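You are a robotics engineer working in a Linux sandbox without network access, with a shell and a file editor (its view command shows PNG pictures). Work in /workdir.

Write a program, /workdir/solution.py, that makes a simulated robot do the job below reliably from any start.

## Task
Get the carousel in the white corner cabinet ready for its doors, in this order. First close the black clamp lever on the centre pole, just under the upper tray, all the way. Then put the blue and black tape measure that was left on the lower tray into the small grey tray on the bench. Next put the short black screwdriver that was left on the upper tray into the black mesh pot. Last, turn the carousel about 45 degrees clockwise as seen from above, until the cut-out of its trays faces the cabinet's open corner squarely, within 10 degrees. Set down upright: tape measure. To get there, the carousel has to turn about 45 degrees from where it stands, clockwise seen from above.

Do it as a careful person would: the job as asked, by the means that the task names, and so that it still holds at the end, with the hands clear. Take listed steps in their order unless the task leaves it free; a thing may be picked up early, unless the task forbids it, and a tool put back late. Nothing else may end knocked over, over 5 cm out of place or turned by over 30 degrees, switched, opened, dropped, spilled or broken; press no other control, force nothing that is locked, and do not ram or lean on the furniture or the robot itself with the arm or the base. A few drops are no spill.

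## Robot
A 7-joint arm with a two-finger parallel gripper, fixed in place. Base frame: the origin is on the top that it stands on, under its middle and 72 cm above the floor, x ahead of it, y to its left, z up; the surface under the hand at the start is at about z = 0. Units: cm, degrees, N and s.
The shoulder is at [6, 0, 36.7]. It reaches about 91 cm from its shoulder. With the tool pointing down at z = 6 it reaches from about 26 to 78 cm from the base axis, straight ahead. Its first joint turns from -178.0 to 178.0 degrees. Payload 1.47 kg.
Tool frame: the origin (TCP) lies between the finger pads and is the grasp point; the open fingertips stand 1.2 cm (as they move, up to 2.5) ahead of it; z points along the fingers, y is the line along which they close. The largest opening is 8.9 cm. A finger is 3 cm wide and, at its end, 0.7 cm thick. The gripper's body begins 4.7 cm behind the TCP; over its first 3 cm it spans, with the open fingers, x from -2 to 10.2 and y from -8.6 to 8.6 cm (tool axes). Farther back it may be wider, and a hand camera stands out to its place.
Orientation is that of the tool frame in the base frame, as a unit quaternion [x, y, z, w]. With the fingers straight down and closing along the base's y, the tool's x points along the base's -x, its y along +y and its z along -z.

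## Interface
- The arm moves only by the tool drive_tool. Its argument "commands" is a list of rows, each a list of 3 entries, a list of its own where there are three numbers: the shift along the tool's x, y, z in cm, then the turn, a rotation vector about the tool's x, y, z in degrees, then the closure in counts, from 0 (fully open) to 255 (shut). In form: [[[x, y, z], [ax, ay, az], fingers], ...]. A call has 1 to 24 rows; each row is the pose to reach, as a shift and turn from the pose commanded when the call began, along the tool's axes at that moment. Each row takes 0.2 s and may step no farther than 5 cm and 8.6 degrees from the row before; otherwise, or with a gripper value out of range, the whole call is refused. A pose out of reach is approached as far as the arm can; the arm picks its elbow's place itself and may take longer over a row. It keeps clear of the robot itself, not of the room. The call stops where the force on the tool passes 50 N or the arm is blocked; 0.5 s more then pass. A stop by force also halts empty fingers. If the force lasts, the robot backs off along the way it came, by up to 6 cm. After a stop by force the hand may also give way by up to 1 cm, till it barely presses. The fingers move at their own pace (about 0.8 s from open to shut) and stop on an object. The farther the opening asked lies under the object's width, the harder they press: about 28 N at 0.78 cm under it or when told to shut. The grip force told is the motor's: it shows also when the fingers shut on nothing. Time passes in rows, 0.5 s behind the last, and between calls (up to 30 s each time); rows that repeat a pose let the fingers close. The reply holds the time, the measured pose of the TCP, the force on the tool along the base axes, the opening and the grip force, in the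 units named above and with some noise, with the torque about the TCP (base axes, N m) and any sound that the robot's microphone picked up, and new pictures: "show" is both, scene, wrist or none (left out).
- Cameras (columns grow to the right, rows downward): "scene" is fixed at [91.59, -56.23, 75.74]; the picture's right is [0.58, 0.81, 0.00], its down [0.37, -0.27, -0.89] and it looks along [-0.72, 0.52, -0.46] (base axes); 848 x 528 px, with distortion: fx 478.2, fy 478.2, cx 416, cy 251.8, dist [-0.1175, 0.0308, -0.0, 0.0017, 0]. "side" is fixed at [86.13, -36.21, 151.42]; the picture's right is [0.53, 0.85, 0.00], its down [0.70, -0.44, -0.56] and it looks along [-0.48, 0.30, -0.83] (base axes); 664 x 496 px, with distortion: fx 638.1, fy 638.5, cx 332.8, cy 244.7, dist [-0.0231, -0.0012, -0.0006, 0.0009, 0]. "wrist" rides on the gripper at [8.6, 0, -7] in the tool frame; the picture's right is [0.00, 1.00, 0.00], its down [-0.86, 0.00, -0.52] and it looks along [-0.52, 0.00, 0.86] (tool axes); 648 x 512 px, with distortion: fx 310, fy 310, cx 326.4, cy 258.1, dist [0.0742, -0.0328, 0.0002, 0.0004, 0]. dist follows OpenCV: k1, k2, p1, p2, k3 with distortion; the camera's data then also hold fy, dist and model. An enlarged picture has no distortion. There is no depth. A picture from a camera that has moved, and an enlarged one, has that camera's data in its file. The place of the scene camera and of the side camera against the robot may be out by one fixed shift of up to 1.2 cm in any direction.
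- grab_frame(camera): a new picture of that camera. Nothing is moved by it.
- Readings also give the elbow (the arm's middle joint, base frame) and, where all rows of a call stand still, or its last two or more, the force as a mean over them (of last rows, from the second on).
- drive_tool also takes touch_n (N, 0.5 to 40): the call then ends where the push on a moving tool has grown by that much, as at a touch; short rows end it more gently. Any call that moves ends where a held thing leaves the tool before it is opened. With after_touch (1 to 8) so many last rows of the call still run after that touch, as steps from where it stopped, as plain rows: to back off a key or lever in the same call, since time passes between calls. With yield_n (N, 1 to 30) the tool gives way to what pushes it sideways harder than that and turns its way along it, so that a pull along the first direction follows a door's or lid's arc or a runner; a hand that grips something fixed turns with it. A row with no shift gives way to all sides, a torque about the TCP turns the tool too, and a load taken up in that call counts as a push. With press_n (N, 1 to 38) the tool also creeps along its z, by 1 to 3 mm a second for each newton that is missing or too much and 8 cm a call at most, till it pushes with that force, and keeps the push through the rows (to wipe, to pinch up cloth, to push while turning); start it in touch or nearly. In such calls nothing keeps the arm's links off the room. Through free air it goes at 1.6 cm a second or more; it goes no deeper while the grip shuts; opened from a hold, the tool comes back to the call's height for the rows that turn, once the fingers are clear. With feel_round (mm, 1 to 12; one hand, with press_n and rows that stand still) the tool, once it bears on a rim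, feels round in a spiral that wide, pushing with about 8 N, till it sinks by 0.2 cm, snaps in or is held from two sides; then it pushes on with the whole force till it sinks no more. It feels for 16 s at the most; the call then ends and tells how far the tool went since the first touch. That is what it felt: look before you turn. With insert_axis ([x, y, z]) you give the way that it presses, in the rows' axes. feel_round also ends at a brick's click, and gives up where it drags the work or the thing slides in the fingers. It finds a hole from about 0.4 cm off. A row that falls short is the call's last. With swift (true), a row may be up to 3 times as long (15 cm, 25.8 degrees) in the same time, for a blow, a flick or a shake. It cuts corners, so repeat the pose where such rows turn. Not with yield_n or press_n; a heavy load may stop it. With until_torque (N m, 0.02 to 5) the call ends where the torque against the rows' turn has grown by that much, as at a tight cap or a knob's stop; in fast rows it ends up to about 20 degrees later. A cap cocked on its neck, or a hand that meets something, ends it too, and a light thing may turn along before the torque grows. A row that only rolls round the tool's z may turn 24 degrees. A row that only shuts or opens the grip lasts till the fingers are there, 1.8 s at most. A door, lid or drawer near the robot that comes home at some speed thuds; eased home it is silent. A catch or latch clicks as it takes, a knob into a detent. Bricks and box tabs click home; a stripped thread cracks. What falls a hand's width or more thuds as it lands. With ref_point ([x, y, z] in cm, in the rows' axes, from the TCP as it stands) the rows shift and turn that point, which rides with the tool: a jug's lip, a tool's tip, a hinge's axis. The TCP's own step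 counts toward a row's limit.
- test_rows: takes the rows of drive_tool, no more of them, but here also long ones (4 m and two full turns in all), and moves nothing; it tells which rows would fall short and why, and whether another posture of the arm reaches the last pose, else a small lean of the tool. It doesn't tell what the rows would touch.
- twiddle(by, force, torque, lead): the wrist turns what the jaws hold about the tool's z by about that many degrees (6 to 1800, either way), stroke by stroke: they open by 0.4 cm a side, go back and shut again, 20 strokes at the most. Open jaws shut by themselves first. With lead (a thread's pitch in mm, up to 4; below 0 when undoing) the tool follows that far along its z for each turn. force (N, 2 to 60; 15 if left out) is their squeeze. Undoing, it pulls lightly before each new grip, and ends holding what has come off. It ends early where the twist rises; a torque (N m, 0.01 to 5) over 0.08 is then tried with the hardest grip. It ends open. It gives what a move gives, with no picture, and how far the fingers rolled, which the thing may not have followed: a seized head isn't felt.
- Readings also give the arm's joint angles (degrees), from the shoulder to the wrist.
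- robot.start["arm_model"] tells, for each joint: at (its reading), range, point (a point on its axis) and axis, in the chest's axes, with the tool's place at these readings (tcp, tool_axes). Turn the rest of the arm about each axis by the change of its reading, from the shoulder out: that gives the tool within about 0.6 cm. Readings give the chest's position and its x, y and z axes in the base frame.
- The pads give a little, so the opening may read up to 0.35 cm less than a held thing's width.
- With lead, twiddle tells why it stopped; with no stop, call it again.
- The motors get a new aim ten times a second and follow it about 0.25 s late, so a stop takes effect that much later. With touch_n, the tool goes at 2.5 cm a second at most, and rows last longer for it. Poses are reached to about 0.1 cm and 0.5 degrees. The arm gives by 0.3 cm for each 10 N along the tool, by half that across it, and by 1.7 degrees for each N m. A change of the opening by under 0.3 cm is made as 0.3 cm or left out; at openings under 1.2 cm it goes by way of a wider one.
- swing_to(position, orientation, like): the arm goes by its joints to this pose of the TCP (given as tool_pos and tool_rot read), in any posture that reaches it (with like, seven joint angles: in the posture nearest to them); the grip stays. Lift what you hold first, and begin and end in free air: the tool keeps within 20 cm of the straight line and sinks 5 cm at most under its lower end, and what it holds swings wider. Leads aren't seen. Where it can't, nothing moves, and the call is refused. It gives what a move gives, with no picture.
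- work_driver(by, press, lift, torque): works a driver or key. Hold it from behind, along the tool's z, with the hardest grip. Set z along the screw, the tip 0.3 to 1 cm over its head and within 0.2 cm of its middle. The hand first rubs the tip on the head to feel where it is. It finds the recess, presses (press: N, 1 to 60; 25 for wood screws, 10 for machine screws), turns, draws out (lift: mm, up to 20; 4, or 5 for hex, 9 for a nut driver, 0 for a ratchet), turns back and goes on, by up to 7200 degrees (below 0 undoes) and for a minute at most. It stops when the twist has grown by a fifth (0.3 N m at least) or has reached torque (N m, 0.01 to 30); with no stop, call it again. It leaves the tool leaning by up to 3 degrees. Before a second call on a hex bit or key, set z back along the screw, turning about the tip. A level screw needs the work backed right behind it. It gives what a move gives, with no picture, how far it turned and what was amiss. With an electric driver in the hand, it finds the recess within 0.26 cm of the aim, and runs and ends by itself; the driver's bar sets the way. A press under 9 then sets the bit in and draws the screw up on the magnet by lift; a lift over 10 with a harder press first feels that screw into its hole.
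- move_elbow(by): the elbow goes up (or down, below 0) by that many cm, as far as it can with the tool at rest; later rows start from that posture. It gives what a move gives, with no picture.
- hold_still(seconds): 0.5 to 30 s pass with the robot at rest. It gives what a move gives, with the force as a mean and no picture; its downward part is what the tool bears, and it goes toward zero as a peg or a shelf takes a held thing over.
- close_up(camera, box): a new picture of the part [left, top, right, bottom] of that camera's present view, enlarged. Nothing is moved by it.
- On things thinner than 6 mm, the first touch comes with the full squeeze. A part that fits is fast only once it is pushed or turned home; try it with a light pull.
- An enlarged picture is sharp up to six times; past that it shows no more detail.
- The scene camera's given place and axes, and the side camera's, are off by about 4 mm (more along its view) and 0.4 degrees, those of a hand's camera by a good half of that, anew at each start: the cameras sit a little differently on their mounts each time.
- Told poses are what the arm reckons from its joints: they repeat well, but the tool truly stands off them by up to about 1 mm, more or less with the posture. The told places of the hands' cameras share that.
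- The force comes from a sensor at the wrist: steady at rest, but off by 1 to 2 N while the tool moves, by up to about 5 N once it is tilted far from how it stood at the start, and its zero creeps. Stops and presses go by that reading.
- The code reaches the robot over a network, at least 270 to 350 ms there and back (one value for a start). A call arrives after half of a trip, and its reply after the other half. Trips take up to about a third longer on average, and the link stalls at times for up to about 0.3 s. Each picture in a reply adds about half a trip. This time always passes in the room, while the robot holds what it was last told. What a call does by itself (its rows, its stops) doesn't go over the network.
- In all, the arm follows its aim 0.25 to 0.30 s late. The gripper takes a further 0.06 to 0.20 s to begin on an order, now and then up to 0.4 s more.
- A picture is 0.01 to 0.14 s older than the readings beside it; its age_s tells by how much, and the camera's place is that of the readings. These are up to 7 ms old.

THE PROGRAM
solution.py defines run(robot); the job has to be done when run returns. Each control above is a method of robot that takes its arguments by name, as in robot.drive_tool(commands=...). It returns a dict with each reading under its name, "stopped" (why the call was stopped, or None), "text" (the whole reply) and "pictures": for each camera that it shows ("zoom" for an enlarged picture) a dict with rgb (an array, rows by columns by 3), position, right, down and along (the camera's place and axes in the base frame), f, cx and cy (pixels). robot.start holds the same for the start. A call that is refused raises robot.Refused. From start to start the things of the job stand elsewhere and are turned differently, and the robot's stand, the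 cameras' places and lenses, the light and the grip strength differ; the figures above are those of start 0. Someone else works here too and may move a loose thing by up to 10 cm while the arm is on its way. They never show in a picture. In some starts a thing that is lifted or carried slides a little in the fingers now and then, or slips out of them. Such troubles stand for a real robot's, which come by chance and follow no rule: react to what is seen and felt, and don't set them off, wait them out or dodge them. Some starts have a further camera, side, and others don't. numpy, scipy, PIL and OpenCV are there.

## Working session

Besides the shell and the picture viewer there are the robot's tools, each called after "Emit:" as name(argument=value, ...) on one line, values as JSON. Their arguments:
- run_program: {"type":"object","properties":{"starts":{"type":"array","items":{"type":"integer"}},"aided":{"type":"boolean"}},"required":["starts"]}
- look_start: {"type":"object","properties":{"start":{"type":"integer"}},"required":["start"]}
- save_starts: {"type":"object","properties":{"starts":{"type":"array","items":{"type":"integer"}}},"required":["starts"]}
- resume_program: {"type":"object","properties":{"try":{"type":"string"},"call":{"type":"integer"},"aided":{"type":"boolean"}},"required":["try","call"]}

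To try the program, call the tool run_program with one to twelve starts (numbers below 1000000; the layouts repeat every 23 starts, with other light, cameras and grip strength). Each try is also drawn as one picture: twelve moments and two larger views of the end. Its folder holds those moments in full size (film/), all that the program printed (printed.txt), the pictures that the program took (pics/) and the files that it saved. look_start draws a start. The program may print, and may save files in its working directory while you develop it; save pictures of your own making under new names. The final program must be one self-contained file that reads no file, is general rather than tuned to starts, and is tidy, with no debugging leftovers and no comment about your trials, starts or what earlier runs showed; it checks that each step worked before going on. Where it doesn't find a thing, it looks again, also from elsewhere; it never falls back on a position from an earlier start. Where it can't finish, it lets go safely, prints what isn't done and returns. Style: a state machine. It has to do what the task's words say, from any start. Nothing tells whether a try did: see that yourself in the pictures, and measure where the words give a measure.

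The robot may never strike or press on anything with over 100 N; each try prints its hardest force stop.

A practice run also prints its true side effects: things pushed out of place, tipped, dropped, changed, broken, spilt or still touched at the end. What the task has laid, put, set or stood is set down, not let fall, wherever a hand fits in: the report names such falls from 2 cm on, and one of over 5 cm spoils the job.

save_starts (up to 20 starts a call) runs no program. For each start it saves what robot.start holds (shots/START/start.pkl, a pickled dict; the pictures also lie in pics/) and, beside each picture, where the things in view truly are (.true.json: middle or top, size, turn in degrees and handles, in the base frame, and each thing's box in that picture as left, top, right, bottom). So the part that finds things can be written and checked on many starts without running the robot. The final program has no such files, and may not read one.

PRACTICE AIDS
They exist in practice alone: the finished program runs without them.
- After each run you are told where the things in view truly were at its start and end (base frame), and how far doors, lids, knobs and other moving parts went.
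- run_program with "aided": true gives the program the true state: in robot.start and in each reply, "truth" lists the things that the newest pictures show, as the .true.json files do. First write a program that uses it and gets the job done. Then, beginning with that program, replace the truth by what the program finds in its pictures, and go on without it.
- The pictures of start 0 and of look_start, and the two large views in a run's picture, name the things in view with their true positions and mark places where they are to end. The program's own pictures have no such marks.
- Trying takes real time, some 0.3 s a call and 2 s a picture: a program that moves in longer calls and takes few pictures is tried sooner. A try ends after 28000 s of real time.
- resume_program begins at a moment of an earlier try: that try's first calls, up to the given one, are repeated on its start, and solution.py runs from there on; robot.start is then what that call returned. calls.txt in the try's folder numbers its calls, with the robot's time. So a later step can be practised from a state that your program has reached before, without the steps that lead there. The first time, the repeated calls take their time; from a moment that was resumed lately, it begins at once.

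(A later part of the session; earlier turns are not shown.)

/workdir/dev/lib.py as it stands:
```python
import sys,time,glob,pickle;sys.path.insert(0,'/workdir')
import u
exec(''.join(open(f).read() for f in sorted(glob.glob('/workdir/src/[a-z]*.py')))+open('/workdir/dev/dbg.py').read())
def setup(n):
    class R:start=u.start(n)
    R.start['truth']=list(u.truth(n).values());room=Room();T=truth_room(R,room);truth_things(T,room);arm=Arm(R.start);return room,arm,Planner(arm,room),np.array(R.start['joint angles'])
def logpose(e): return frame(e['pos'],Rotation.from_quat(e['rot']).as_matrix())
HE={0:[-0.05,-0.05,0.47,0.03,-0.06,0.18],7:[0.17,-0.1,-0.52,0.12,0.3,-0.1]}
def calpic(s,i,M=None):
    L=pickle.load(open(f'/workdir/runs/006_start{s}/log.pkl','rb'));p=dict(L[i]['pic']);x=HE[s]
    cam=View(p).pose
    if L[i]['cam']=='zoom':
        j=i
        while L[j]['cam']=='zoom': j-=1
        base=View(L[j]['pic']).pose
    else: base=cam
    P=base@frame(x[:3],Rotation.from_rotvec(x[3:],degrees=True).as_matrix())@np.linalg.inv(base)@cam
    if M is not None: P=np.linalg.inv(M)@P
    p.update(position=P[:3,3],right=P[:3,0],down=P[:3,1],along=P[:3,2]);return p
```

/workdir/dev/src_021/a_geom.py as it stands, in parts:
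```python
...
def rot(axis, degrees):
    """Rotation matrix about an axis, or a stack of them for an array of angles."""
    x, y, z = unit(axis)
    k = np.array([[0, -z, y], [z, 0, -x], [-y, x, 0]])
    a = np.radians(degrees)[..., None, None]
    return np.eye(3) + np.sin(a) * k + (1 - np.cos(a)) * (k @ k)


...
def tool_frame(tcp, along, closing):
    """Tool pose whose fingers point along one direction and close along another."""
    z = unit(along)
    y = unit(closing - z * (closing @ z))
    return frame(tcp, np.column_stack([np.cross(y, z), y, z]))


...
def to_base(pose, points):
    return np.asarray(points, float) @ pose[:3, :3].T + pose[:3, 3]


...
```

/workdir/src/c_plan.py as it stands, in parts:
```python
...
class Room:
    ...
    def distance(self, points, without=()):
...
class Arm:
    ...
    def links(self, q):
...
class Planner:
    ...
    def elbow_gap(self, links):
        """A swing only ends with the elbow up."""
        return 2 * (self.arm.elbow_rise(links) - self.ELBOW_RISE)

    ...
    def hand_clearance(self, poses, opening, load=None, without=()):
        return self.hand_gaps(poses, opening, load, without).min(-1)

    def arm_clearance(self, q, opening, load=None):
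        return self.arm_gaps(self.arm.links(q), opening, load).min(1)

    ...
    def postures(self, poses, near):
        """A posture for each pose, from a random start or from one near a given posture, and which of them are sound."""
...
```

Emit:
run_program(starts=[56,57,58,59,60,61,62,63], aided=true)

```text
start 56: the program ran to its end; ended at 978 s after 490 calls; force stops 0; side effects: tape tipped; tape was dropped, not set down; tape measure was let fall 17 cm into its place; picture: runs/023_start56/film.png
truly, at the start (base frame, cm): tray clamp lever middle [21.2, 55.9, 30.8], turned to 70.0 degrees (shut 0.0, open 70.0); tape measure middle [23.0, 40.6, 12.7], turned 14.0 degrees; grey fittings tray top [33.1, -28.1, 0.3], turned -40.0 degrees; stubby screwdriver middle [30.0, 46.2, 42.6], turned -24.0 degrees; pen pot middle [14.9, -23.2, 4.9], turned 19.0 degrees; carousel middle [25.9, 64.3, 16.2], turned to 45.0 degrees (shut 0.0, open 360.0); upper left door holder middle [31.2, 41.2, 82.1], turned to 18.0 degrees (shut 0.0, open 19.0)
truly, at the end (base frame, cm): tray clamp lever middle [24.9, 59.3, 31.4], turned to 0.1 degrees (shut 0.0, open 70.0); tape measure middle [33.8, 35.9, 3.4], turned 118.0 degrees; grey fittings tray top [33.1, -28.1, 0.3], turned -40.0 degrees; stubby screwdriver middle [29.8, 46.2, 42.6], turned -25.0 degrees; pen pot middle [14.9, -23.2, 4.9], turned 19.0 degrees; carousel middle [25.9, 64.3, 16.2], turned to 44.1 degrees (shut 0.0, open 360.0); fittings tray middle [33.1, -28.1, 2.3], turned -40.0 degrees; left door panel middle [72.2, -30.3, 6.0], turned 46.0 degrees; padded batten middle [53.4, -10.9, 2.3], turned -46.0 degrees
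truly, parts that move: tray clamp lever turns from 0 (shut) to 70 (open) degrees: 70 at the start, 0.1 to 70 on the way, 0.1 at the end; carousel turns from 0 (shut) to 360 (open) degrees: 45 at the start, 44.1 to 45 on the way, 44.1 at the end; upper left door holder turns from 0 (shut) to 19 (open) degrees: 18 at the start, 18 to 18 on the way, 18 at the end; screwdriver reverse button slides from 0 (shut) to 3 (open) mm: -0 at the start, -0 to -0 on the way, -0 at the end; screwdriver forward button slides from 0 (shut) to 3 (open) mm: -0 at the start, -0 to -0 on the way, -0 at the end; screwdriver bit holder turns from 0 (shut) to 360 (open) degrees: 0 at the start, 0 to 0 on the way, 0 at the end; lower left door holder turns from 0 (shut) to 19 (open) degrees: 18 at the start, 18 to 18 on the way, 18 at the end; upper carousel tray slides from 0 (shut) to 120 (open) mm: -70 at the start, -70 to -70 on the way, -70 at the end
!!! test drop tape cab [30. 11. 21.] [40. 33. 21.]
  setback: the held thing left the fingers
  setback: the tape was not found
  setback: no way was found to move the tape
  setback: the tape was not found
  setback: the tape was not found
  setback: the tape was not found
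  setback: the tape was not found
  setback: the tape was not found
Not done: putting the tape measure into the grey tray; putting the screwdriver into the pot; turning the carousel square

start 57: the program ran to its end; ended at 1030 s after 651 calls; force stops 0; side effects: tape was dropped, not set down; stubby screwdriver was dropped, not set down; picture: runs/023_start57/film.png
truly, at the start (base frame, cm): tray clamp lever middle [17.7, 59.4, 30.8], turned to 70.0 degrees (shut 0.0, open 70.0); tape measure middle [17.3, 33.2, 12.7], turned 45.0 degrees; grey fittings tray top [40.8, -35.9, 0.3], turned 50.0 degrees; stubby screwdriver middle [14.5, 38.5, 42.6], turned 16.0 degrees; pen pot middle [17.9, -24.0, 4.9], turned -93.0 degrees; carousel middle [22.4, 67.8, 16.2], turned to 45.0 degrees (shut 0.0, open 360.0); upper left door holder middle [27.7, 44.7, 82.1], turned to 18.0 degrees (shut 0.0, open 19.0)
truly, at the end (base frame, cm): tray clamp lever middle [21.3, 62.8, 31.4], turned to 0.1 degrees (shut 0.0, open 70.0); tape measure middle [41.6, -34.7, 3.7], turned -22.0 degrees; grey fittings tray top [40.8, -35.9, 0.3], turned 50.0 degrees; stubby screwdriver middle [8.3, 29.3, 0.9], turned 157.0 degrees; pen pot middle [17.9, -24.0, 4.9], turned -93.0 degrees; carousel middle [22.5, 67.9, 16.2], turned to 43.7 degrees (shut 0.0, open 360.0); fittings tray middle [40.8, -35.9, 2.3], turned 50.0 degrees; left door panel middle [68.6, -26.8, 6.0], turned 46.0 degrees; padded batten middle [49.9, -7.4, 2.3], turned -46.0 degrees; padded batten middle [75.3, -32.9, 2.3], turned -44.0 degrees
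truly, parts that move: tray clamp lever turns from 0 (shut) to 70 (open) degrees: 70 at the start, 0.1 to 70 on the way, 0.1 at the end; carousel turns from 0 (shut) to 360 (open) degrees: 45 at the start, 43.7 to 45 on the way, 43.7 at the end; upper left door holder turns from 0 (shut) to 19 (open) degrees: 18 at the start, 18 to 18 on the way, 18 at the end; upper carousel tray slides from 0 (shut) to 120 (open) mm: -70 at the start, -70 to -70 on the way, -70 at the end; lower left door holder turns from 0 (shut) to 19 (open) degrees: 18 at the start, 18 to 18 on the way, 18 at the end; screwdriver reverse button slides from 0 (shut) to 3 (open) mm: -0 at the start, -0 to -0 on the way, -0 at the end; screwdriver forward button slides from 0 (shut) to 3 (open) mm: -0 at the start, -0 to -0 on the way, -0 at the end; screwdriver bit holder turns from 0 (shut) to 360 (open) degrees: 0 at the start, 0 to 0 on the way, 0 at the end
!!! test drop tape cab [54. 22. 20.] [47. 12. 20.]
  setback: the held thing left the fingers
  setback: the held thing left the fingers
!!! test drop driver cab [41. 11. 49.] [36. 25. 49.]
  setback: the held thing left the fingers
  setback: the held thing left the fingers
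  setback: the driver was not found
  setback: the driver was not found
  setback: the driver was not found
  setback: the driver was not found
  setback: the driver was not found
Not done: putting the screwdriver into the pot; turning the carousel square

start 58: the program ran to its end; ended at 262 s after 124 calls; force stops 0; side effects: tape was dropped, not set down; tape measure was let fall 18 cm into its place; picture: runs/023_start58/film.png
truly, at the start (base frame, cm): tray clamp lever middle [14.2, 63.0, 30.8], turned to 70.0 degrees (shut 0.0, open 70.0); tape measure middle [14.1, 56.3, 12.7], turned 178.0 degrees; grey fittings tray top [28.9, -38.2, 0.3], turned 69.0 degrees; stubby screwdriver middle [6.3, 42.9, 42.6], turned 167.0 degrees; pen pot middle [14.6, -21.1, 4.9], turned -68.0 degrees; carousel middle [18.8, 71.3, 16.2], turned to 45.0 degrees (shut 0.0, open 360.0); upper left door holder middle [24.1, 48.3, 82.1], turned to 18.0 degrees (shut 0.0, open 19.0)
truly, at the end (base frame, cm): tray clamp lever middle [17.8, 66.3, 31.4], turned to 0.0 degrees (shut 0.0, open 70.0); tape measure middle [16.0, 27.0, 3.3], turned 119.0 degrees; grey fittings tray top [28.9, -38.2, 0.3], turned 69.0 degrees; stubby screwdriver middle [6.4, 42.8, 42.6], turned 167.0 degrees; pen pot middle [14.6, -21.1, 4.9], turned -68.0 degrees; carousel middle [18.8, 71.3, 16.2], turned to 45.1 degrees (shut 0.0, open 360.0); screwdriver battery middle [22.0, 9.3, 2.1], turned 53.0 degrees; screwdriver reverse button middle [14.0, 15.3, 4.3], slid to -0.0 (shut 0.0, open 0.3); cordless screwdriver middle [15.9, 13.9, 2.1], turned 53.0 degrees; screwdriver forward button middle [12.3, 16.6, 4.3], slid to -0.0 (shut 0.0, open 0.3); hex key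 middle [36.1, 26.2, 0.3], turned -25.0 degrees; padded batten middle [46.3, -3.9, 2.3], turned -46.0 degrees; lower left door holder middle [24.1, 48.3, 5.4], turned to 18.0 degrees (shut 0.0, open 19.0)
truly, parts that move: tray clamp lever turns from 0 (shut) to 70 (open) degrees: 70 at the start, -0 to 70 on the way, 0 at the end; carousel turns from 0 (shut) to 360 (open) degrees: 45 at the start, 45 to 45.1 on the way, 45.1 at the end; upper left door holder turns from 0 (shut) to 19 (open) degrees: 18 at the start, 18 to 18 on the way, 18 at the end; upper right door holder turns from 0 (shut) to 19 (open) degrees: 18 at the start, 18 to 18 on the way, 18 at the end; upper carousel tray slides from 0 (shut) to 120 (open) mm: -70 at the start, -70 to -70 on the way, -70 at the end; screwdriver reverse button slides from 0 (shut) to 3 (open) mm: -0 at the start, -0 to -0 on the way, -0 at the end; lower left door holder turns from 0 (shut) to 19 (open) degrees: 18 at the start, 18 to 18 on the way, 18 at the end; screwdriver forward button slides from 0 (shut) to 3 (open) mm: -0 at the start, -0 to -0 on the way, -0 at the end
!!! test drop tape cab [41. -5. 22.] [16. 29. 22.]
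  setback: the held thing left the fingers
  setback: no way was found to move the tape
  setback: no way was found to move the tape
  setback: no way was found to move the tape
  setback: no way was found to move the tape
  setback: no way was found to move the tape
  setback: no way was found to move the tape
  setback: no way was found to move the tape
Not done: putting the tape measure into the grey tray; putting the screwdriver into the pot; turning the carousel square

start 59: the program ran to its end; ended at 427 s after 233 calls; force stops 0; side effects: none; picture: runs/023_start59/film.png
truly, at the start (base frame, cm): tray clamp lever middle [10.6, 66.5, 30.8], turned to 70.0 degrees (shut 0.0, open 70.0); tape measure middle [10.7, 41.8, 12.7], turned -12.0 degrees; grey fittings tray top [26.0, -32.9, 0.3], turned 98.0 degrees; stubby screwdriver middle [7.6, 47.7, 42.6], turned 141.0 degrees; pen pot middle [10.5, -20.1, 4.9], turned 115.0 degrees; carousel middle [15.3, 74.9, 16.2], turned to 45.0 degrees (shut 0.0, open 360.0); upper left door holder middle [20.6, 51.8, 82.1], turned to 18.0 degrees (shut 0.0, open 19.0)
truly, at the end (base frame, cm): tray clamp lever middle [13.2, 73.1, 31.4], turned to 0.0 degrees (shut 0.0, open 70.0); tape measure middle [26.0, -32.9, 3.7], turned -67.0 degrees; grey fittings tray top [26.0, -32.9, 0.3], turned 98.0 degrees; stubby screwdriver middle [10.9, -20.7, 5.1], turned -178.0 degrees; pen pot middle [10.6, -20.2, 4.9], turned 115.0 degrees; carousel middle [17.4, 75.9, 16.2], turned to -0.1 degrees (shut 0.0, open 360.0); upper left door holder middle [4.6, 55.2, 82.1], turned to 0.1 degrees (shut 0.0, open 19.0); upper right door holder middle [30.7, 55.2, 82.1], turned to 0.1 degrees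 (shut 0.0, open 19.0)
truly, parts that move: tray clamp lever turns from 0 (shut) to 70 (open) degrees: 70 at the start, 0 to 70 on the way, 0 at the end; carousel turns from 0 (shut) to 360 (open) degrees: 45 at the start, -0.1 to 45 on the way, -0.1 at the end; upper left door holder turns from 0 (shut) to 19 (open) degrees: 18 at the start, 0 to 18 on the way, 0.1 at the end; upper carousel tray slides from 0 (shut) to 120 (open) mm: -70 at the start, -70 to -70 on the way, -70 at the end; screwdriver reverse button slides from 0 (shut) to 3 (open) mm: -0 at the start, -0 to -0 on the way, -0 at the end; lower left door holder turns from 0 (shut) to 19 (open) degrees: 18 at the start, 0 to 18 on the way, 0.1 at the end; screwdriver bit holder turns from 0 (shut) to 360 (open) degrees: 0 at the start, 0 to 0 on the way, 0 at the end; lower right door holder turns from 0 (shut) to 19 (open) degrees: 18 at the start, 18 to 18 on the way, 18 at the end
!!! test drop driver cab [39.  8. 52.] [26. 33. 52.]
  setback: the held thing left the fingers
The job is done.

start 60: the program ran to its end; ended at 576 s after 299 calls; force stops 0; side effects: none; picture: runs/023_start60/film.png
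truly, at the start (base frame, cm): tray clamp lever middle [54.6, 39.5, 30.8], turned to 70.0 degrees (shut 0.0, open 70.0); tape measure middle [40.8, 25.3, 12.7], turned 117.0 degrees; grey fittings tray top [4.3, -44.1, 0.3], turned 27.0 degrees; stubby screwdriver middle [43.0, 33.0, 42.6], turned -170.0 degrees; pen pot middle [4.7, -22.3, 4.9], turned -160.0 degrees; carousel middle [63.8, 42.1, 16.2], turned to 45.0 degrees (shut 0.0, open 360.0); upper left door holder middle [51.2, 22.0, 82.1], turned to 18.0 degrees (shut 0.0, open 19.0)
truly, at the end (base frame, cm): tray clamp lever middle [61.0, 42.3, 31.4], turned to 0.0 degrees (shut 0.0, open 70.0); tape measure middle [5.4, -43.5, 3.7], turned -78.0 degrees; grey fittings tray top [4.3, -44.1, 0.3], turned 27.0 degrees; stubby screwdriver middle [4.6, -22.8, 4.3], turned -112.0 degrees; pen pot middle [4.7, -22.2, 4.9], turned -160.0 degrees; carousel middle [66.0, 41.3, 16.2], turned to 0.1 degrees (shut 0.0, open 360.0); upper right door holder middle [60.8, 17.3, 82.1], turned to 0.2 degrees (shut 0.0, open 19.0); upper left door holder middle [42.3, 35.7, 82.1], turned to 0.2 degrees (shut 0.0, open 19.0)
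truly, parts that move: tray clamp lever turns from 0 (shut) to 70 (open) degrees: 70 at the start, 0 to 70 on the way, 0 at the end; carousel turns from 0 (shut) to 360 (open) degrees: 45 at the start, 0.1 to 45 on the way, 0.1 at the end; upper left door holder turns from 0 (shut) to 19 (open) degrees: 18 at the start, 0.2 to 18 on the way, 0.2 at the end; upper carousel tray slides from 0 (shut) to 120 (open) mm: -70 at the start, -70 to -70 on the way, -70 at the end; screwdriver reverse button slides from 0 (shut) to 3 (open) mm: -0 at the start, -0 to -0 on the way, -0 at the end; lower left door holder turns from 0 (shut) to 19 (open) degrees: 18 at the start, 0.2 to 18 on the way, 0.2 at the end; screwdriver bit holder turns from 0 (shut) to 360 (open) degrees: 0 at the start, 0 to 0 on the way, 0 at the end; lower right door holder turns from 0 (shut) to 19 (open) degrees: 18 at the start, 18 to 18 on the way, 18 at the end
!!! test drop tape cab [43. 18. 20.] [46. -4. 20.]
  setback: the held thing left the fingers
  setback: the held thing left the fingers
!!! test drop driver cab [68. 15. 28.] [ 27. -20.  28.]
  setback: the held thing left the fingers
    inhand [ 0.34  0.02 -0.79] !!! slid
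The job is done.

start 61: the program ran to its end; ended at 271 s after 128 calls; force stops 0; side effects: tape tipped; tape was dropped, not set down; tape measure was let fall 15 cm into its place; picture: runs/023_start61/film.png
truly, at the start (base frame, cm): tray clamp lever middle [14.2, 63.0, 30.8], turned to 70.0 degrees (shut 0.0, open 70.0); tape measure middle [23.6, 39.9, 12.7], turned 72.0 degrees; grey fittings tray top [33.4, -38.9, 0.3], turned -83.0 degrees; stubby screwdriver middle [20.0, 34.4, 42.6], turned -153.0 degrees; pen pot middle [16.9, -19.9, 4.9], turned 60.0 degrees; carousel middle [18.9, 71.3, 16.2], turned to 45.0 degrees (shut 0.0, open 360.0)
truly, at the end (base frame, cm): tray clamp lever middle [17.8, 66.3, 31.4], turned to 0.1 degrees (shut 0.0, open 70.0); tape measure middle [30.0, 33.8, 1.6], turned 115.0 degrees; grey fittings tray top [33.4, -38.9, 0.3], turned -83.0 degrees; stubby screwdriver middle [19.6, 34.5, 42.6], turned -154.0 degrees; pen pot middle [16.9, -19.9, 4.9], turned 60.0 degrees; carousel middle [18.9, 71.4, 16.2], turned to 44.4 degrees (shut 0.0, open 360.0); hex key middle [36.1, 26.2, 0.3], turned -25.0 degrees; screwdriver battery middle [22.0, 9.3, 2.1], turned 53.0 degrees; screwdriver reverse button middle [14.1, 15.3, 4.3], slid to -0.0 (shut 0.0, open 0.3); cordless screwdriver middle [15.9, 13.9, 2.1], turned 53.0 degrees; screwdriver forward button middle [12.3, 16.6, 4.3], slid to -0.0 (shut 0.0, open 0.3); padded batten middle [46.3, -3.9, 2.3], turned -46.0 degrees; lower left door holder middle [23.9, 48.2, 5.4], turned to 18.0 degrees (shut 0.0, open 19.0); front bracket screw middle [60.0, 39.0, 1.5], slid to 1.1 (shut 0.0, open 2.1); padded batten middle [70.7, 20.5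, 2.3], turned -44.0 degrees
truly, parts that move: tray clamp lever turns from 0 (shut) to 70 (open) degrees: 70 at the start, 0.1 to 70 on the way, 0.1 at the end; carousel turns from 0 (shut) to 360 (open) degrees: 45 at the start, 44.4 to 45 on the way, 44.4 at the end; upper left door holder turns from 0 (shut) to 19 (open) degrees: 18 at the start, 18 to 18 on the way, 18 at the end; upper right door holder turns from 0 (shut) to 19 (open) degrees: 18 at the start, 18 to 18 on the way, 18 at the end; upper carousel tray slides from 0 (shut) to 120 (open) mm: -70 at the start, -70 to -70 on the way, -70 at the end; screwdriver reverse button slides from 0 (shut) to 3 (open) mm: -0 at the start, -0 to -0 on the way, -0 at the end; screwdriver forward button slides from 0 (shut) to 3 (open) mm: -0 at the start, -0 to -0 on the way, -0 at the end; lower left door holder turns from 0 (shut) to 19 (open) degrees: 18 at the start, 18 to 18 on the way, 18 at the end
  #60 REFUSED swing_to it found no way there; nothing moved
  setback: swing_to was refused: it found no way there; nothing moved
!!! test drop tape cab [35. 16. 19.] [37. 35. 19.]
  setback: the held thing left the fingers
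  setback: no way was found to move the tape
  setback: no way was found to move the tape
  setback: no way was found to move the tape
  setback: no way was found to move the tape
  setback: no way was found to move the tape
  setback: no way was found to move the tape
Not done: putting the tape measure into the grey tray; putting the screwdriver into the pot; turning the carousel square

start 62: the program ran to its end; ended at 379 s after 208 calls; force stops 0; side effects: none; picture: runs/023_start62/film.png
truly, at the start (base frame, cm): tray clamp lever middle [21.2, 55.9, 30.8], turned to 70.0 degrees (shut 0.0, open 70.0); tape measure middle [16.1, 45.2, 12.7], turned 116.0 degrees; grey fittings tray top [41.1, -32.6, 0.3], turned -129.0 degrees; stubby screwdriver middle [16.0, 35.4, 42.6], turned 155.0 degrees; pen pot middle [22.2, -15.1, 4.9], turned -82.0 degrees; carousel middle [25.9, 64.3, 16.2], turned to 45.0 degrees (shut 0.0, open 360.0); upper left door holder middle [31.2, 41.2, 82.1], turned to 18.0 degrees (shut 0.0, open 19.0)
truly, at the end (base frame, cm): tray clamp lever middle [23.8, 62.5, 31.4], turned to 0.0 degrees (shut 0.0, open 70.0); tape measure middle [43.1, -34.1, 3.7], turned 52.0 degrees; stubby screwdriver middle [21.5, -14.2, 5.1], turned -5.0 degrees; pen pot middle [22.2, -15.1, 4.9], turned -82.0 degrees; carousel middle [28.0, 65.3, 16.2], turned to 0.1 degrees (shut 0.0, open 360.0); upper right door holder middle [41.4, 44.7, 82.1], turned to 0.2 degrees (shut 0.0, open 19.0); upper left door holder middle [15.2, 44.6, 82.1], turned to 0.2 degrees (shut 0.0, open 19.0)
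truly, parts that move: tray clamp lever turns from 0 (shut) to 70 (open) degrees: 70 at the start, 0 to 70 on the way, 0 at the end; carousel turns from 0 (shut) to 360 (open) degrees: 45 at the start, 0.1 to 45 on the way, 0.1 at the end; upper left door holder turns from 0 (shut) to 19 (open) degrees: 18 at the start, 0.2 to 18 on the way, 0.2 at the end; upper right door holder turns from 0 (shut) to 19 (open) degrees: 18 at the start, 0.2 to 18 on the way, 0.2 at the end; screwdriver reverse button slides from 0 (shut) to 3 (open) mm: -0 at the start, -0 to -0 on the way, -0 at the end; screwdriver forward button slides from 0 (shut) to 3 (open) mm: -0 at the start, -0 to -0 on the way, -0 at the end; screwdriver bit holder turns from 0 (shut) to 360 (open) degrees: 0 at the start, 0 to 0 on the way, 0 at the end; lower left door holder turns from 0 (shut) to 19 (open) degrees: 18 at the start, 0.2 to 18 on the way, 0.2 at the end
!!! test drop tape cab [19.  0. 19.] [29. 43. 19.]
  setback: the held thing left the fingers
!!! test drop driver cab [30.  2. 51.] [31. 33. 51.]
  setback: the held thing left the fingers
The job is done.

start 63: the program ran to its end; ended at 596 s after 313 calls; force stops 0; side effects: none; picture: runs/023_start63/film.png
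truly, at the start (base frame, cm): tray clamp lever middle [21.2, 55.9, 30.8], turned to 70.0 degrees (shut 0.0, open 70.0); tape measure middle [18.3, 42.6, 12.7], turned 90.0 degrees; grey fittings tray top [40.8, -38.2, 0.3], turned -93.0 degrees; stubby screwdriver middle [32.1, 40.2, 42.6], turned -35.0 degrees; pen pot middle [18.7, -30.3, 4.9], turned 86.0 degrees; carousel middle [25.9, 64.3, 16.2], turned to 45.0 degrees (shut 0.0, open 360.0); upper left door holder middle [31.2, 41.2, 82.1], turned to 18.0 degrees (shut 0.0, open 19.0)
truly, at the end (base frame, cm): tray clamp lever middle [24.9, 59.3, 31.4], turned to 0.0 degrees (shut 0.0, open 70.0); tape measure middle [40.5, -38.6, 3.7], turned -168.0 degrees; grey fittings tray top [40.8, -38.2, 0.3], turned -93.0 degrees; stubby screwdriver middle [52.6, 45.7, 3.1], turned 67.0 degrees; pen pot middle [18.7, -30.3, 4.9], turned 86.0 degrees; carousel middle [26.0, 64.3, 16.2], turned to 44.0 degrees (shut 0.0, open 360.0); lower right door holder middle [49.2, 59.0, 5.4], turned to 18.0 degrees (shut 0.0, open 19.0); lower left door holder middle [30.8, 41.2, 5.4], turned to 18.0 degrees (shut 0.0, open 19.0); upper carousel tray middle [25.1, 65.5, 40.0], slid to -7.0 (shut 0.0, open 12.0); hex key middle [43.1, 19.1, 0.3], turned -25.0 degrees
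truly, parts that move: tray clamp lever turns from 0 (shut) to 70 (open) degrees: 70 at the start, 0 to 70 on the way, 0 at the end; carousel turns from 0 (shut) to 360 (open) degrees: 45 at the start, 44 to 45 on the way, 44 at the end; upper left door holder turns from 0 (shut) to 19 (open) degrees: 18 at the start, 18 to 18 on the way, 18 at the end; upper right door holder turns from 0 (shut) to 19 (open) degrees: 18 at the start, 18 to 18 on the way, 18 at the end; upper carousel tray slides from 0 (shut) to 120 (open) mm: -70 at the start, -70 to -70 on the way, -70 at the end; screwdriver reverse button slides from 0 (shut) to 3 (open) mm: -0 at the start, -0 to -0 on the way, -0 at the end; screwdriver forward button slides from 0 (shut) to 3 (open) mm: -0 at the start, -0 to -0 on the way, -0 at the end; screwdriver bit holder turns from 0 (shut) to 360 (open) degrees: 0 at the start, 0 to 0 on the way, 0 at the end
  setback: the held thing left the fingers
!!! test drop tape cab [30.  6. 22.] [34. 32. 22.]
  setback: the held thing left the fingers
  setback: the tape is not where it was
!!! test drop driver cab [44. 15. 46.] [43. 19. 46.]
  setback: the held thing left the fingers
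  setback: no way was found to move the driver
  setback: no way was found to move the driver
  setback: no way was found to move the driver
  setback: no way was found to move the driver
  setback: no way was found to move the driver
  setback: no way was found to move the driver
Not done: putting the screwdriver into the pot; turning the carousel square
```

```bash
cd /workdir; for s in 57 60 63; do echo == $s; cat runs/023_start$s/full.txt | grep -B2 -A12 "left the tool" | grep  "left the tool\|spot\|drive.* w [1-9].* 2[0-9]\.\| \[.*\] [37]\.[0-9]* \[" | sed 's/\[-\?[0-9]*, -\?[0-9]*, -\?[0-9]*, [-0-9, ]*\] //' | cut -c1-110 | head -20; done; python - <<'E'
import cv2,numpy as np
ims=[cv2.imread(f'/workdir/runs/023_start{s}/film.png')[600:,:] for s in (56,57,58,61,63)]
ims=[cv2.resize(i,None,fx=.62,fy=.62,interpolation=cv2.INTER_AREA) for i in ims];ims.append(ims[0]*0)
cv2.imwrite('/workdir/m.png',np.vstack([np.hstack(ims[i:i+2]) for i in (0,2,4)]))
E
```

```text
== 57
  #88 drive 166.4 1 [40.13, 24.1, 2.54] F [-0.1, 0.0, 0.3] w 6.8 27.6  
  #89 drive 169.9 15 [40.08, 24.08, 12.32] F [0.1, 0.0, 0.0] w 1.16 2.3 stopped in row 14: the held thing left
    spot tape [39.9 23.3  1.8] 36 score 0.85 err [-0.1   0.06 -0.1 ] yaw -3.1 tilt 92
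  #264 swing 531.2 dev 1.5 [42.56, 31.86, 48.74] 1.0 [0.2, 0.0, -0.4] the held thing left the tool; the comman
== 60
  #111 drive 227.4 1 [39.88, -0.17, 3.14] F [-0.4, -0.4, -0.6] w 7.21 21.4  
  #112 drive 229.8 14 [39.97, -0.13, 8.51] F [0.0, -0.5, -1.2] w 0.52 2.1 stopped in row 8: the held thing lef
    spot tape [42.5  1.   1.8] 114 score 0.82 err [ 0.05  0.   -0.2 ] yaw -0.5 tilt 83
== 63
  #56 swing 114.7 dev 3.1 [21.23, 38.13, 18.13] 3.25 [0.1, -1.5, 2.2]  
  #57 swing 116.5 dev 5.2 [23.15, 35.76, 18.48] 0.0 [0.6, 0.0, -0.6] the held thing left the tool; the command
  #58 swing 117.7 dev 57.7 [23.16, 35.77, 18.49] 0.0 [0.5, 0.0, -0.7] the held thing left the tool; the comman
    spot tape [21.3 37.9 12.8] 79 score 0.88 err [0.09 0.09 0.05] yaw -0.6 tilt 1
  #66 swing 140.3 dev 3.1 [21.31, 30.8, 18.76] 7.07 [0.6, -0.1, -0.5]  
    spot tape [21.1 37.8 12.8] 80 score 0.85 err [-0.05 -0.03  0.05] yaw 0.2 tilt 1
  #69 drive 147.4 1 [21.21, 37.08, 13.98] F [0.9, -0.3, 2.2] w 3.18 28.2  
  #70 drive 149.2 5 [21.1, 37.05, 16.98] F [0.5, -0.2, -3.3] w 3.18 27.8  
```

View /workdir/m.png

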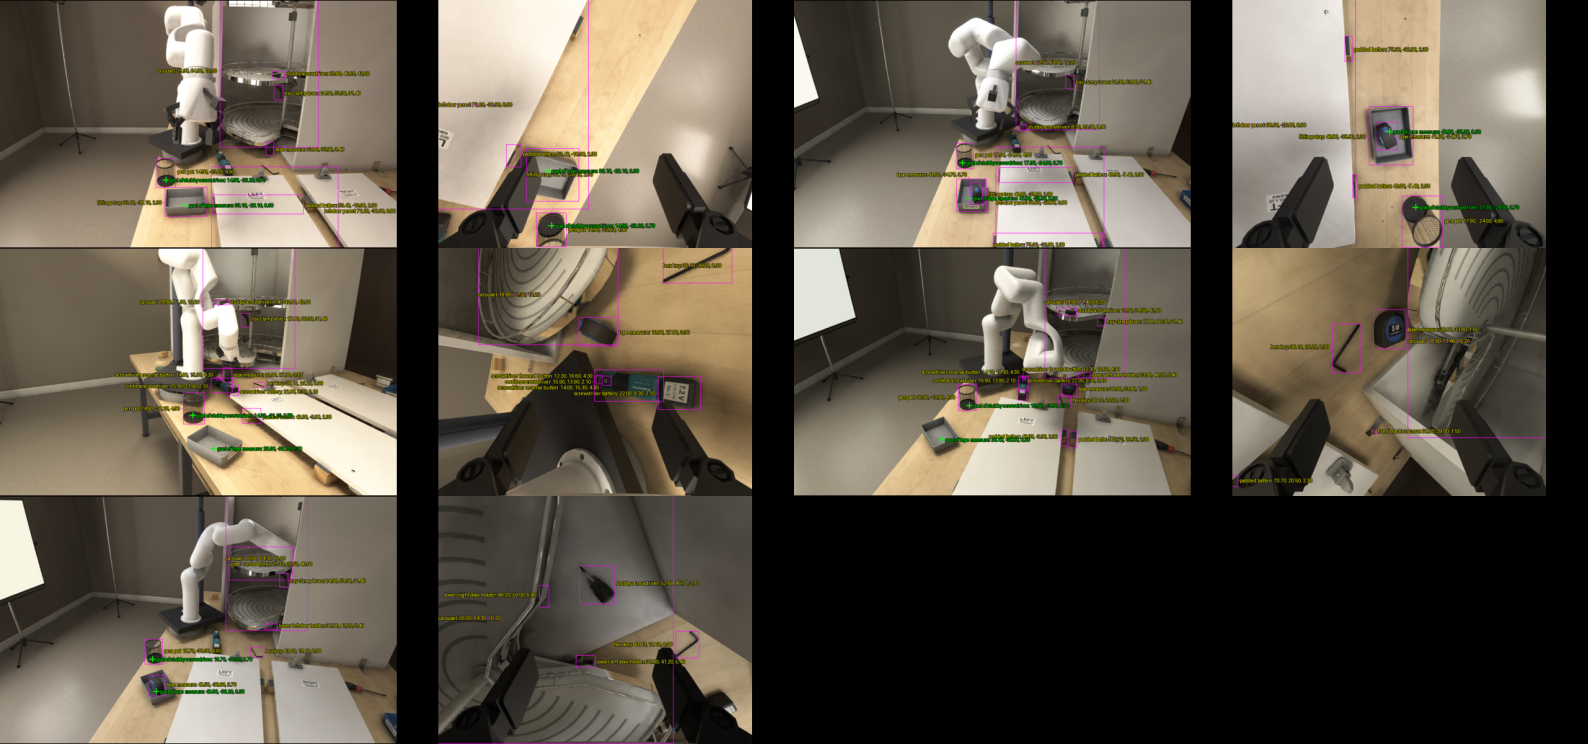

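```bash
cd /workdir/dev; cat > g15.py <<'E'
from lib import *
from multiprocessing import Pool
cv2.setNumThreads(1)
n=int(sys.argv[1]);room,arm,pl,q0=setup(n);room.lever_opening=0;room.things={}
def cell(a):
    x,y=a;p=to_base(room.cabinet,[x,y,0]);out=[]
    if room.distance(p[None]+1.8*Z)[0]<1.7: return ' ##'
    for opening,z in((8.89,2.5),(0,3.6)):
        poses=[];az=[]
        for yaw in range(0,360,15):
            for lean in (0,15,30,45,60,72):
                al=rot(Z,yaw)@rot(Y,lean)@-Z
                for roll in ((90,270) if opening else (0,90,180,270)):
                    cl=rot(al,roll)@rot(Z,yaw)@rot(Y,lean)@X
                    t=tool_frame(p+z*Z-(0.9 if opening else 2.5)*al,al,cl);poses.append(t);az.append(yaw)
        poses=np.array(poses);az=np.array(az)
        ok=pl.hand_clearance(poses,opening)>0.15
        if ok.any():
            idx=np.nonzero(ok)[0];q,good=pl.postures(np.repeat(poses[idx],8,axis=0),q0)
            if good.any(): good[good]=(pl.arm_clearance(q[good],opening)>-0.5)&(pl.elbow_gap(arm.links(q[good]))>0)
            ok[idx]=good.reshape(-1,8).any(1)
        out.append(len(set(az[ok]%90)) if opening else ok.any())
    return ' %d%s'%(out[0],'t' if out[1] else '.')
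xs=range(20,60,3);ys=range(-21,31,3)
R=Pool(2).map(cell,[(x,y) for x in xs for y in ys])
print('   '+''.join('%3d'%y for y in ys))
for i,x in enumerate(xs): print('%3d'%x+''.join(R[i*len(ys):(i+1)*len(ys)]))
E
export OMP_NUM_THREADS=1; time python g15.py 0; python g15.py 14
```

```text
   -21-18-15-12 -9 -6 -3  0  3  6  9 12 15 18 21 24 27 30
 20 ## ## ## ## ## ## 0. 0. 0. ## ## ## ## ## ## ## ## ##
 23 ## ## ## ## ## 0. 0. 0. 0. 0. ## ## ## ## ## ## ## ##
 26 ## ## ## ## 0. 0. 0. 0. 0. 0. 0. ## ## ## ## ## ## ##
 29 ## ## ## 0. 0. 0. 0. 0. 0. 0. 0t 0t ## ## ## ## ## ##
 32 ## ## 0. 0. 0. 0. 0. 0. 0. 0. 0t 0t 0t ## ## ## ## ##
 35 ## 0. 0. 0. 0. 0. 0. 0. 0. 0t 2t 2t 3t 1t ## ## ## 0t
 38 0t 0. 0. 0. 0. 0. 0. 0t 0t 0t 4t 6t 5t 5t 4t ## 0t 0t
 41 0t 0t 0t ## 0. 0. 0t 0t 1t 6t 6t 6t 6t 6t 6t 3t 1t 0t
 44 0t 0t ## ## ## 0t 0t 2t 5t 6t 6t 6t 6t 6t 6t 6t 4t 0t
 47 ## ## ## ## ## ## 0t 2t 6t 6t 6t 6t 6t 6t 6t 6t 1t ##
 50 ## ## ## ## ## ## ## 3t 6t 6t 6t 6t 6t 6t 6t 2t ## ##
 53 ## ## ## ## ## ## ## ## 4t 6t 6t 6t 6t 6t 1t ## ## ##
 56 ## ## ## ## ## ## ## ## ## 3t 6t 6t 6t 1t ## ## ## ##
 59 ## ## ## ## ## ## ## ## ## ## 5t 5t 2t ## ## ## ## ##
   -21-18-15-12 -9 -6 -3  0  3  6  9 12 15 18 21 24 27 30
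 20 ## ## ## ## ## ## 0. 0. 0. ## ## ## ## ## ## ## ## ##
 23 ## ## ## ## ## 0. 0. 0. 0. 0. ## ## ## ## ## ## ## ##
 26 ## ## ## ## 0. 0. 0. 0. 0. 0. 0. ## ## ## ## ## ## ##
 29 ## ## ## 0. 0. 0. 0. 0. 0. 0. 0t 0t ## ## ## ## ## ##
 32 ## ## 0. 0. 0. 0. 0. 0. 0. 0. 0t 0t 0t ## ## ## ## ##
 35 ## 0. 0. 0. 0. 0. 0. 0. 0. 0t 1t 2t 1t 1t ## ## ## 0t
 38 0t 0t 0. 0. 0. 0. 0. 0t 0t 0t 4t 6t 5t 5t 4t ## 0t 0t
 41 0t 0t 0t ## 0t 0t 0t 0t 0t 6t 6t 6t 6t 6t 6t 3t 1t 0t
 44 0t 0t ## ## ## 0t 0t 2t 6t 6t 6t 6t 6t 6t 6t 6t 4t 0t
 47 0t ## ## ## ## ## 2t 4t 6t 6t 6t 6t 6t 6t 6t 6t 1t ##
 50 ## ## ## ## ## ## ## 3t 6t 6t 6t 6t 6t 6t 6t 2t ## ##
 53 ## ## ## ## ## ## ## ## 4t 6t 6t 6t 6t 6t 2t ## ## ##
 56 ## ## ## ## ## ## ## ## ## 3t 6t 6t 6t 3t ## ## ## ##
 59 ## ## ## ## ## ## ## ## ## ## 4t 5t 2t ## ## ## ## ##
real	0m13.261s
user	0m24.857s
sys	0m0.328s
```

```bash
cd /workdir; for s in 57 60; do echo == $s; cat runs/023_start$s/full.txt | sed -n '/test drop tape/,/driver: pick/p' | grep -v "study\|cab \[\| swing " | cut -c1-140 | head -36; done; cat runs/023_start57/full.txt | sed -n '/test drop driver/,$p' | grep -v "study\|cab \[" | sed 's/\[-\?[0-9]*, -\?[0-9]*, -\?[0-9]*, [-0-9, ]*\] //' | cut -c1-130 | grep -A22 "spot driver" | head -42
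```

```text
== 57
  #71 drive 129.3 1 [46.82, 11.74, 20.18] F [0.2, -0.1, -0.4] w 4.75 0.1  ['heard: thud']
  #72 hold_ 130.6 0 [46.78, 11.74, 20.17] F [0.2, 0.1, -0.8] w 4.75 0.0  
  #73 drive 132.2 1 [46.78, 11.74, 20.16] F [0.0, 0.1, -0.4] w 0.0 15.7  
  setback: the held thing left the fingers
tape: recover
tape: pick
  #75 drive 136.6 1 [56.7, 5.51, 26.04] F [-0.1, -0.2, -0.5] w 8.83 0.0  
    spot tape [40.  24.1  1.8] 40 score 0.88 err [ 0.04  0.21 -0.1 ] yaw -0.2 tilt 92
    grasp w 6.7 twist 0.0 flat False lean 0 cam 0.0 staged True 4.2s
  #82 drive 154.9 1 [46.8, 19.77, 27.26] F [0.1, -0.1, -0.1] w 8.83 0.2  
    spot tape [40.1 24.1  1.8] 38 score 0.85 err [ 0.13  0.21 -0.1 ] yaw -2.1 tilt 92
  #87 drive 164.5 9 [40.09, 24.13, 2.54] F [-0.1, 0.1, -0.2] w 8.83 0.0  
  #88 drive 166.4 1 [40.13, 24.1, 2.54] F [-0.1, 0.0, 0.3] w 6.8 27.6  
  #89 drive 169.9 15 [40.08, 24.08, 12.32] F [0.1, 0.0, 0.0] w 1.16 2.3 stopped in row 14: the held thing left the tool; the command 
  setback: the held thing left the fingers
tape: recover
tape: pick
  #91 drive 174.5 1 [44.23, 17.98, 27.71] F [0.0, 0.0, -0.1] w 8.88 0.1  
    spot tape [39.9 23.3  1.8] 36 score 0.85 err [-0.1   0.06 -0.1 ] yaw -3.1 tilt 92
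    grasp w 6.7 twist 0.0 flat False lean 0 cam 0.0 staged True 4.1s
  #99 drive 192.5 1 [50.01, 17.14, 25.81] F [-0.2, 0.0, -0.3] w 8.88 0.1  
    spot tape [40.2 23.4  1.8] 37 score 0.87 err [ 0.19  0.24 -0.1 ] yaw -2.4 tilt 92
  #104 drive 203.1 9 [40.18, 23.29, 3.38] F [-0.1, 0.0, -0.2] w 8.88 0.0  
  #105 drive 205.0 1 [40.18, 23.31, 3.42] F [-0.6, -0.1, 2.3] w 6.8 27.6  
  #106 drive 208.4 13 [40.21, 23.47, 12.99] F [-0.3, 0.1, -3.0] w 6.8 27.8  
tape: place
    changed None
  #109 drive 214.3 2 [39.88, 19.25, 12.99] F [-0.1, 0.1, -2.7] w 6.8 27.8  
  #110 drive 218.7 18 [39.94, 19.36, 4.91] F [-0.1, -0.3, -2.7] w 6.8 28.2  
  #111 drive 221.4 18 [39.91, 19.3, 3.78] F [-0.3, -0.1, -2.6] w 6.8 27.1 stopped in row 10: the force on the tool changed by as much  
  #112 drive 222.8 1 [39.99, 19.23, 3.78] F [-0.2, 0.0, -0.3] w 8.24 0.1  
  #113 drive 226.1 12 [39.84, 19.31, 13.02] F [-0.1, 0.0, -0.4] w 8.24 0.0  
tape: pick
  #115 drive 229.8 1 [46.86, 14.94, 27.68] F [-0.2, 0.2, -0.4] w 8.88 0.1  
    spot tape [39.9 19.3  1.8] -75 score 0.88 err [-0.23 -0.16 -0.2 ] yaw 1.7 tilt 87
    grasp w 7.0 twist 0.0 flat False lean 8 cam 1.0 staged True 2.9s
== 60
  #70 drive 136.6 1 [45.81, -4.39, 19.66] F [-1.0, 0.0, -0.1] w 4.64 0.1  
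  #71 hold_ 137.9 0 [45.81, -4.4, 19.66] F [-0.8, 0.1, -0.2] w 4.64 0.0  
  #72 drive 139.6 1 [45.81, -4.4, 19.65] F [-0.9, 0.3, -0.2] w 0.0 16.4  
  setback: the held thing left the fingers
tape: recover
tape: pick
  #74 drive 143.7 1 [40.83, -14.41, 26.31] F [-0.3, 0.0, -0.3] w 8.84 0.0  
    spot tape [36.9  3.9  1.8] 79 score 0.91 err [-0.16 -0.07  0.2 ] yaw -0.4 tilt 90
    grasp w 6.7 twist 0.0 flat False lean 45 cam 1.0 staged True 3.7s
  #81 drive 162.4 1 [37.72, -4.15, 27.31] F [-0.3, -0.2, 0.0] w 8.84 0.1  
    spot tape [36.9  3.9  1.8] 79 score 0.94 err [-0.22 -0.07  0.2 ] yaw -0.3 tilt 90
  #84 drive 169.6 9 [36.77, 3.31, 3.11] F [-0.5, -0.5, -0.3] w 8.84 0.2  
  #85 drive 171.8 1 [36.79, 3.28, 3.12] F [-0.2, -0.3, 0.0] w 6.72 21.3  
  #86 drive 175.4 14 [36.74, 3.32, 13.03] F [-0.5, 0.0, -3.2] w 6.72 20.3  
tape: place
    changed None
  #91 drive 183.7 2 [41.21, -0.58, 13.05] F [-0.4, 0.0, -2.6] w 6.72 21.0  
  #92 drive 188.9 18 [41.2, -0.59, 4.5] F [-0.5, 0.1, -2.5] w 6.72 20.5  
  #93 drive 191.4 17 [41.24, -0.58, 3.61] F [-0.4, 0.0, -2.7] w 6.72 20.5 stopped in row 8: the force on the tool changed by as much a 
  #94 drive 192.8 1 [41.24, -0.57, 3.63] F [-0.6, 0.0, 0.0] w 8.16 0.2  
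  #95 drive 195.9 11 [41.18, -0.63, 12.98] F [-0.3, 0.0, -0.3] w 8.16 0.1  
tape: pick
  #97 drive 199.5 1 [37.48, -15.32, 23.89] F [-0.5, -0.1, -0.3] w 8.88 0.0  
    spot tape [40.4  0.   1.8] 115 score 0.79 err [-0.2  -0.09 -0.2 ] yaw 0.3 tilt 97
    grasp w 7.0 twist 0.0 flat False lean 45 cam 1.0 staged False 1.6s
  #104 drive 212.7 1 [41.33, -6.17, 27.73] F [-0.3, 0.1, -0.1] w 8.88 0.1  
    spot tape [40.5  0.1  1.8] 116 score 0.89 err [-0.14  0.03 -0.2 ] yaw 1.1 tilt 97
  #110 drive 225.4 9 [39.88, -0.18, 3.12] F [-0.4, -0.3, -0.5] w 8.88 0.0  
  #111 drive 227.4 1 [39.88, -0.17, 3.14] F [-0.4, -0.4, -0.6] w 7.21 21.4  
  #112 drive 229.8 14 [39.97, -0.13, 8.51] F [0.0, -0.5, -1.2] w 0.52 2.1 stopped in row 8: the held thing left the tool; the commande 
  setback: the held thing left the fingers
tape: recover
tape: pick
  #115 drive 235.6 1 [29.28, -11.64, 23.6] F [-0.3, -0.1, -0.9] w 8.88 0.1  
    spot tape [42.5  1.   1.8] 114 score 0.82 err [ 0.05  0.   -0.2 ] yaw -0.5 tilt 83
    grasp w 7.0 twist 0.0 flat False lean 45 cam 1.0 staged False 2.0s
    spot driver [36.  37.2  1.3] 108 score 0.75 err [-0.02  0.09  0.8 ] yaw 0.5 tilt 166
    grasp w 4.95 twist 0 flat False lean 15 cam -1.0 staged True 22.7s
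  #236 drive 466.5 1 [40.67, 22.37, 23.08] F [0.2, 0.0, -0.5] w 5.97 0.0  
  #237 swing 477.6 dev 0.5 [36.54, 28.85, 23.49] 5.97 [0.1, -0.1, -0.3]  
  #238 swing 479.0 dev 1.9 [37.0, 38.63, 29.4] 5.97 [-0.1, 0.1, -0.6]  
  #239 swing 480.2 dev 2.5 [39.27, 42.06, 33.08] 5.97 [-0.3, 0.2, -0.4]  
  #240 swing 481.4 dev 3.8 [41.6, 45.53, 41.04] 5.97 [0.2, -0.4, 0.3]  
  #241 swing 482.7 dev 3.4 [41.24, 49.38, 49.63] 5.97 [0.0, -0.1, -0.5]  
  #242 swing 483.9 dev 4.4 [39.79, 54.13, 56.0] 5.97 [0.0, -0.2, -0.6]  
  #243 swing 485.3 dev 4.0 [44.71, 57.34, 59.26] 5.97 [-0.1, 0.3, -0.4]  
  #244 swing 486.9 dev 9.1 [53.37, 55.82, 61.15] 5.97 [0.1, 0.1, -0.2]  
  #245 swing 488.7 dev 1.2 [55.68, 52.42, 50.49] 5.97 [-0.1, 0.0, -0.1]  
  #246 swing 490.0 dev 1.5 [52.91, 49.51, 38.65] 5.97 [-0.3, -0.2, -0.4]  
  #247 swing 491.6 dev 3.4 [41.65, 42.27, 19.26] 5.97 [-0.1, -0.2, 0.0]  
  #248 swing 492.8 dev 0.6 [39.17, 36.0, 11.61] 5.97 [0.1, -0.5, 0.0]  
    spot driver [36.  37.3  1.3] 108 score 0.72 err [-0.02  0.21  0.8 ] yaw 0.9 tilt 166
  #250 drive 497.7 9 [37.14, 35.5, 3.91] F [0.0, -0.3, -0.1] w 5.97 0.1  
  #251 drive 499.7 1 [37.14, 35.5, 3.93] F [0.1, -0.2, -0.1] w 5.21 27.5  
  #252 drive 503.1 13 [37.17, 35.51, 13.0] F [-0.2, 0.0, -1.2] w 5.16 26.6  
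driver: place
  #253 swing 518.2 dev 3.2 [37.8, 38.71, 17.1] 5.16 [-0.2, -0.2, -1.3]  
  #254 swing 519.4 dev 3.6 [39.89, 40.31, 19.44] 5.08 [-0.1, 0.1, -1.4]  
  #255 swing 520.5 dev 1.3 [41.68, 41.9, 22.16] 5.08 [-0.2, 0.0, -1.5]  
  #256 swing 521.6 dev 3.6 [43.32, 43.47, 25.35] 5.08 [0.1, 0.0, -1.1]  
  #257 swing 522.8 dev 1.3 [44.59, 45.16, 28.81] 5.08 [0.0, 0.2, -0.6]  
  #258 swing 524.1 dev 2.1 [45.45, 44.1, 32.22] 5.08 [0.1, 0.3, -1.1]  
  #259 swing 525.2 dev 0.8 [46.15, 43.2, 35.69] 5.08 [-0.1, 0.1, -1.2]  
  #260 swing 526.4 dev 0.7 [46.5, 42.33, 39.54] 5.08 [-0.5, 0.1, -1.2]  
  #261 swing 527.5 dev 0.5 [46.56, 41.69, 43.52] 5.08 [-0.1, 0.4, -1.3]  
  #262 swing 528.6 dev 0.8 [45.23, 38.79, 45.65] 5.08 [-0.3, 0.3, -0.9]  
  #263 swing 529.8 dev 1.5 [43.86, 35.89, 48.14] 5.08 [0.1, 0.3, -1.0]  
  #264 swing 531.2 dev 1.5 [42.56, 31.86, 48.74] 1.0 [0.2, 0.0, -0.4] the held thing left the tool; the commanded pose is now the 
  setback: the held thing left the fingers
driver: recover
driver: pick
  #265 swing 534.3 dev 7.0 [42.63, 29.18, 46.9] 0.0 [0.0, 0.2, 0.1]  ['heard: thud']
  #266 swing 535.6 dev 0.6 [43.94, 24.57, 42.41] 0.0 [0.0, 0.0, 0.1]  
  #267 swing 537.7 dev 0.2 [37.4, 20.5, 28.31] 0.0 [0.7, 0.5, -0.6]  
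```

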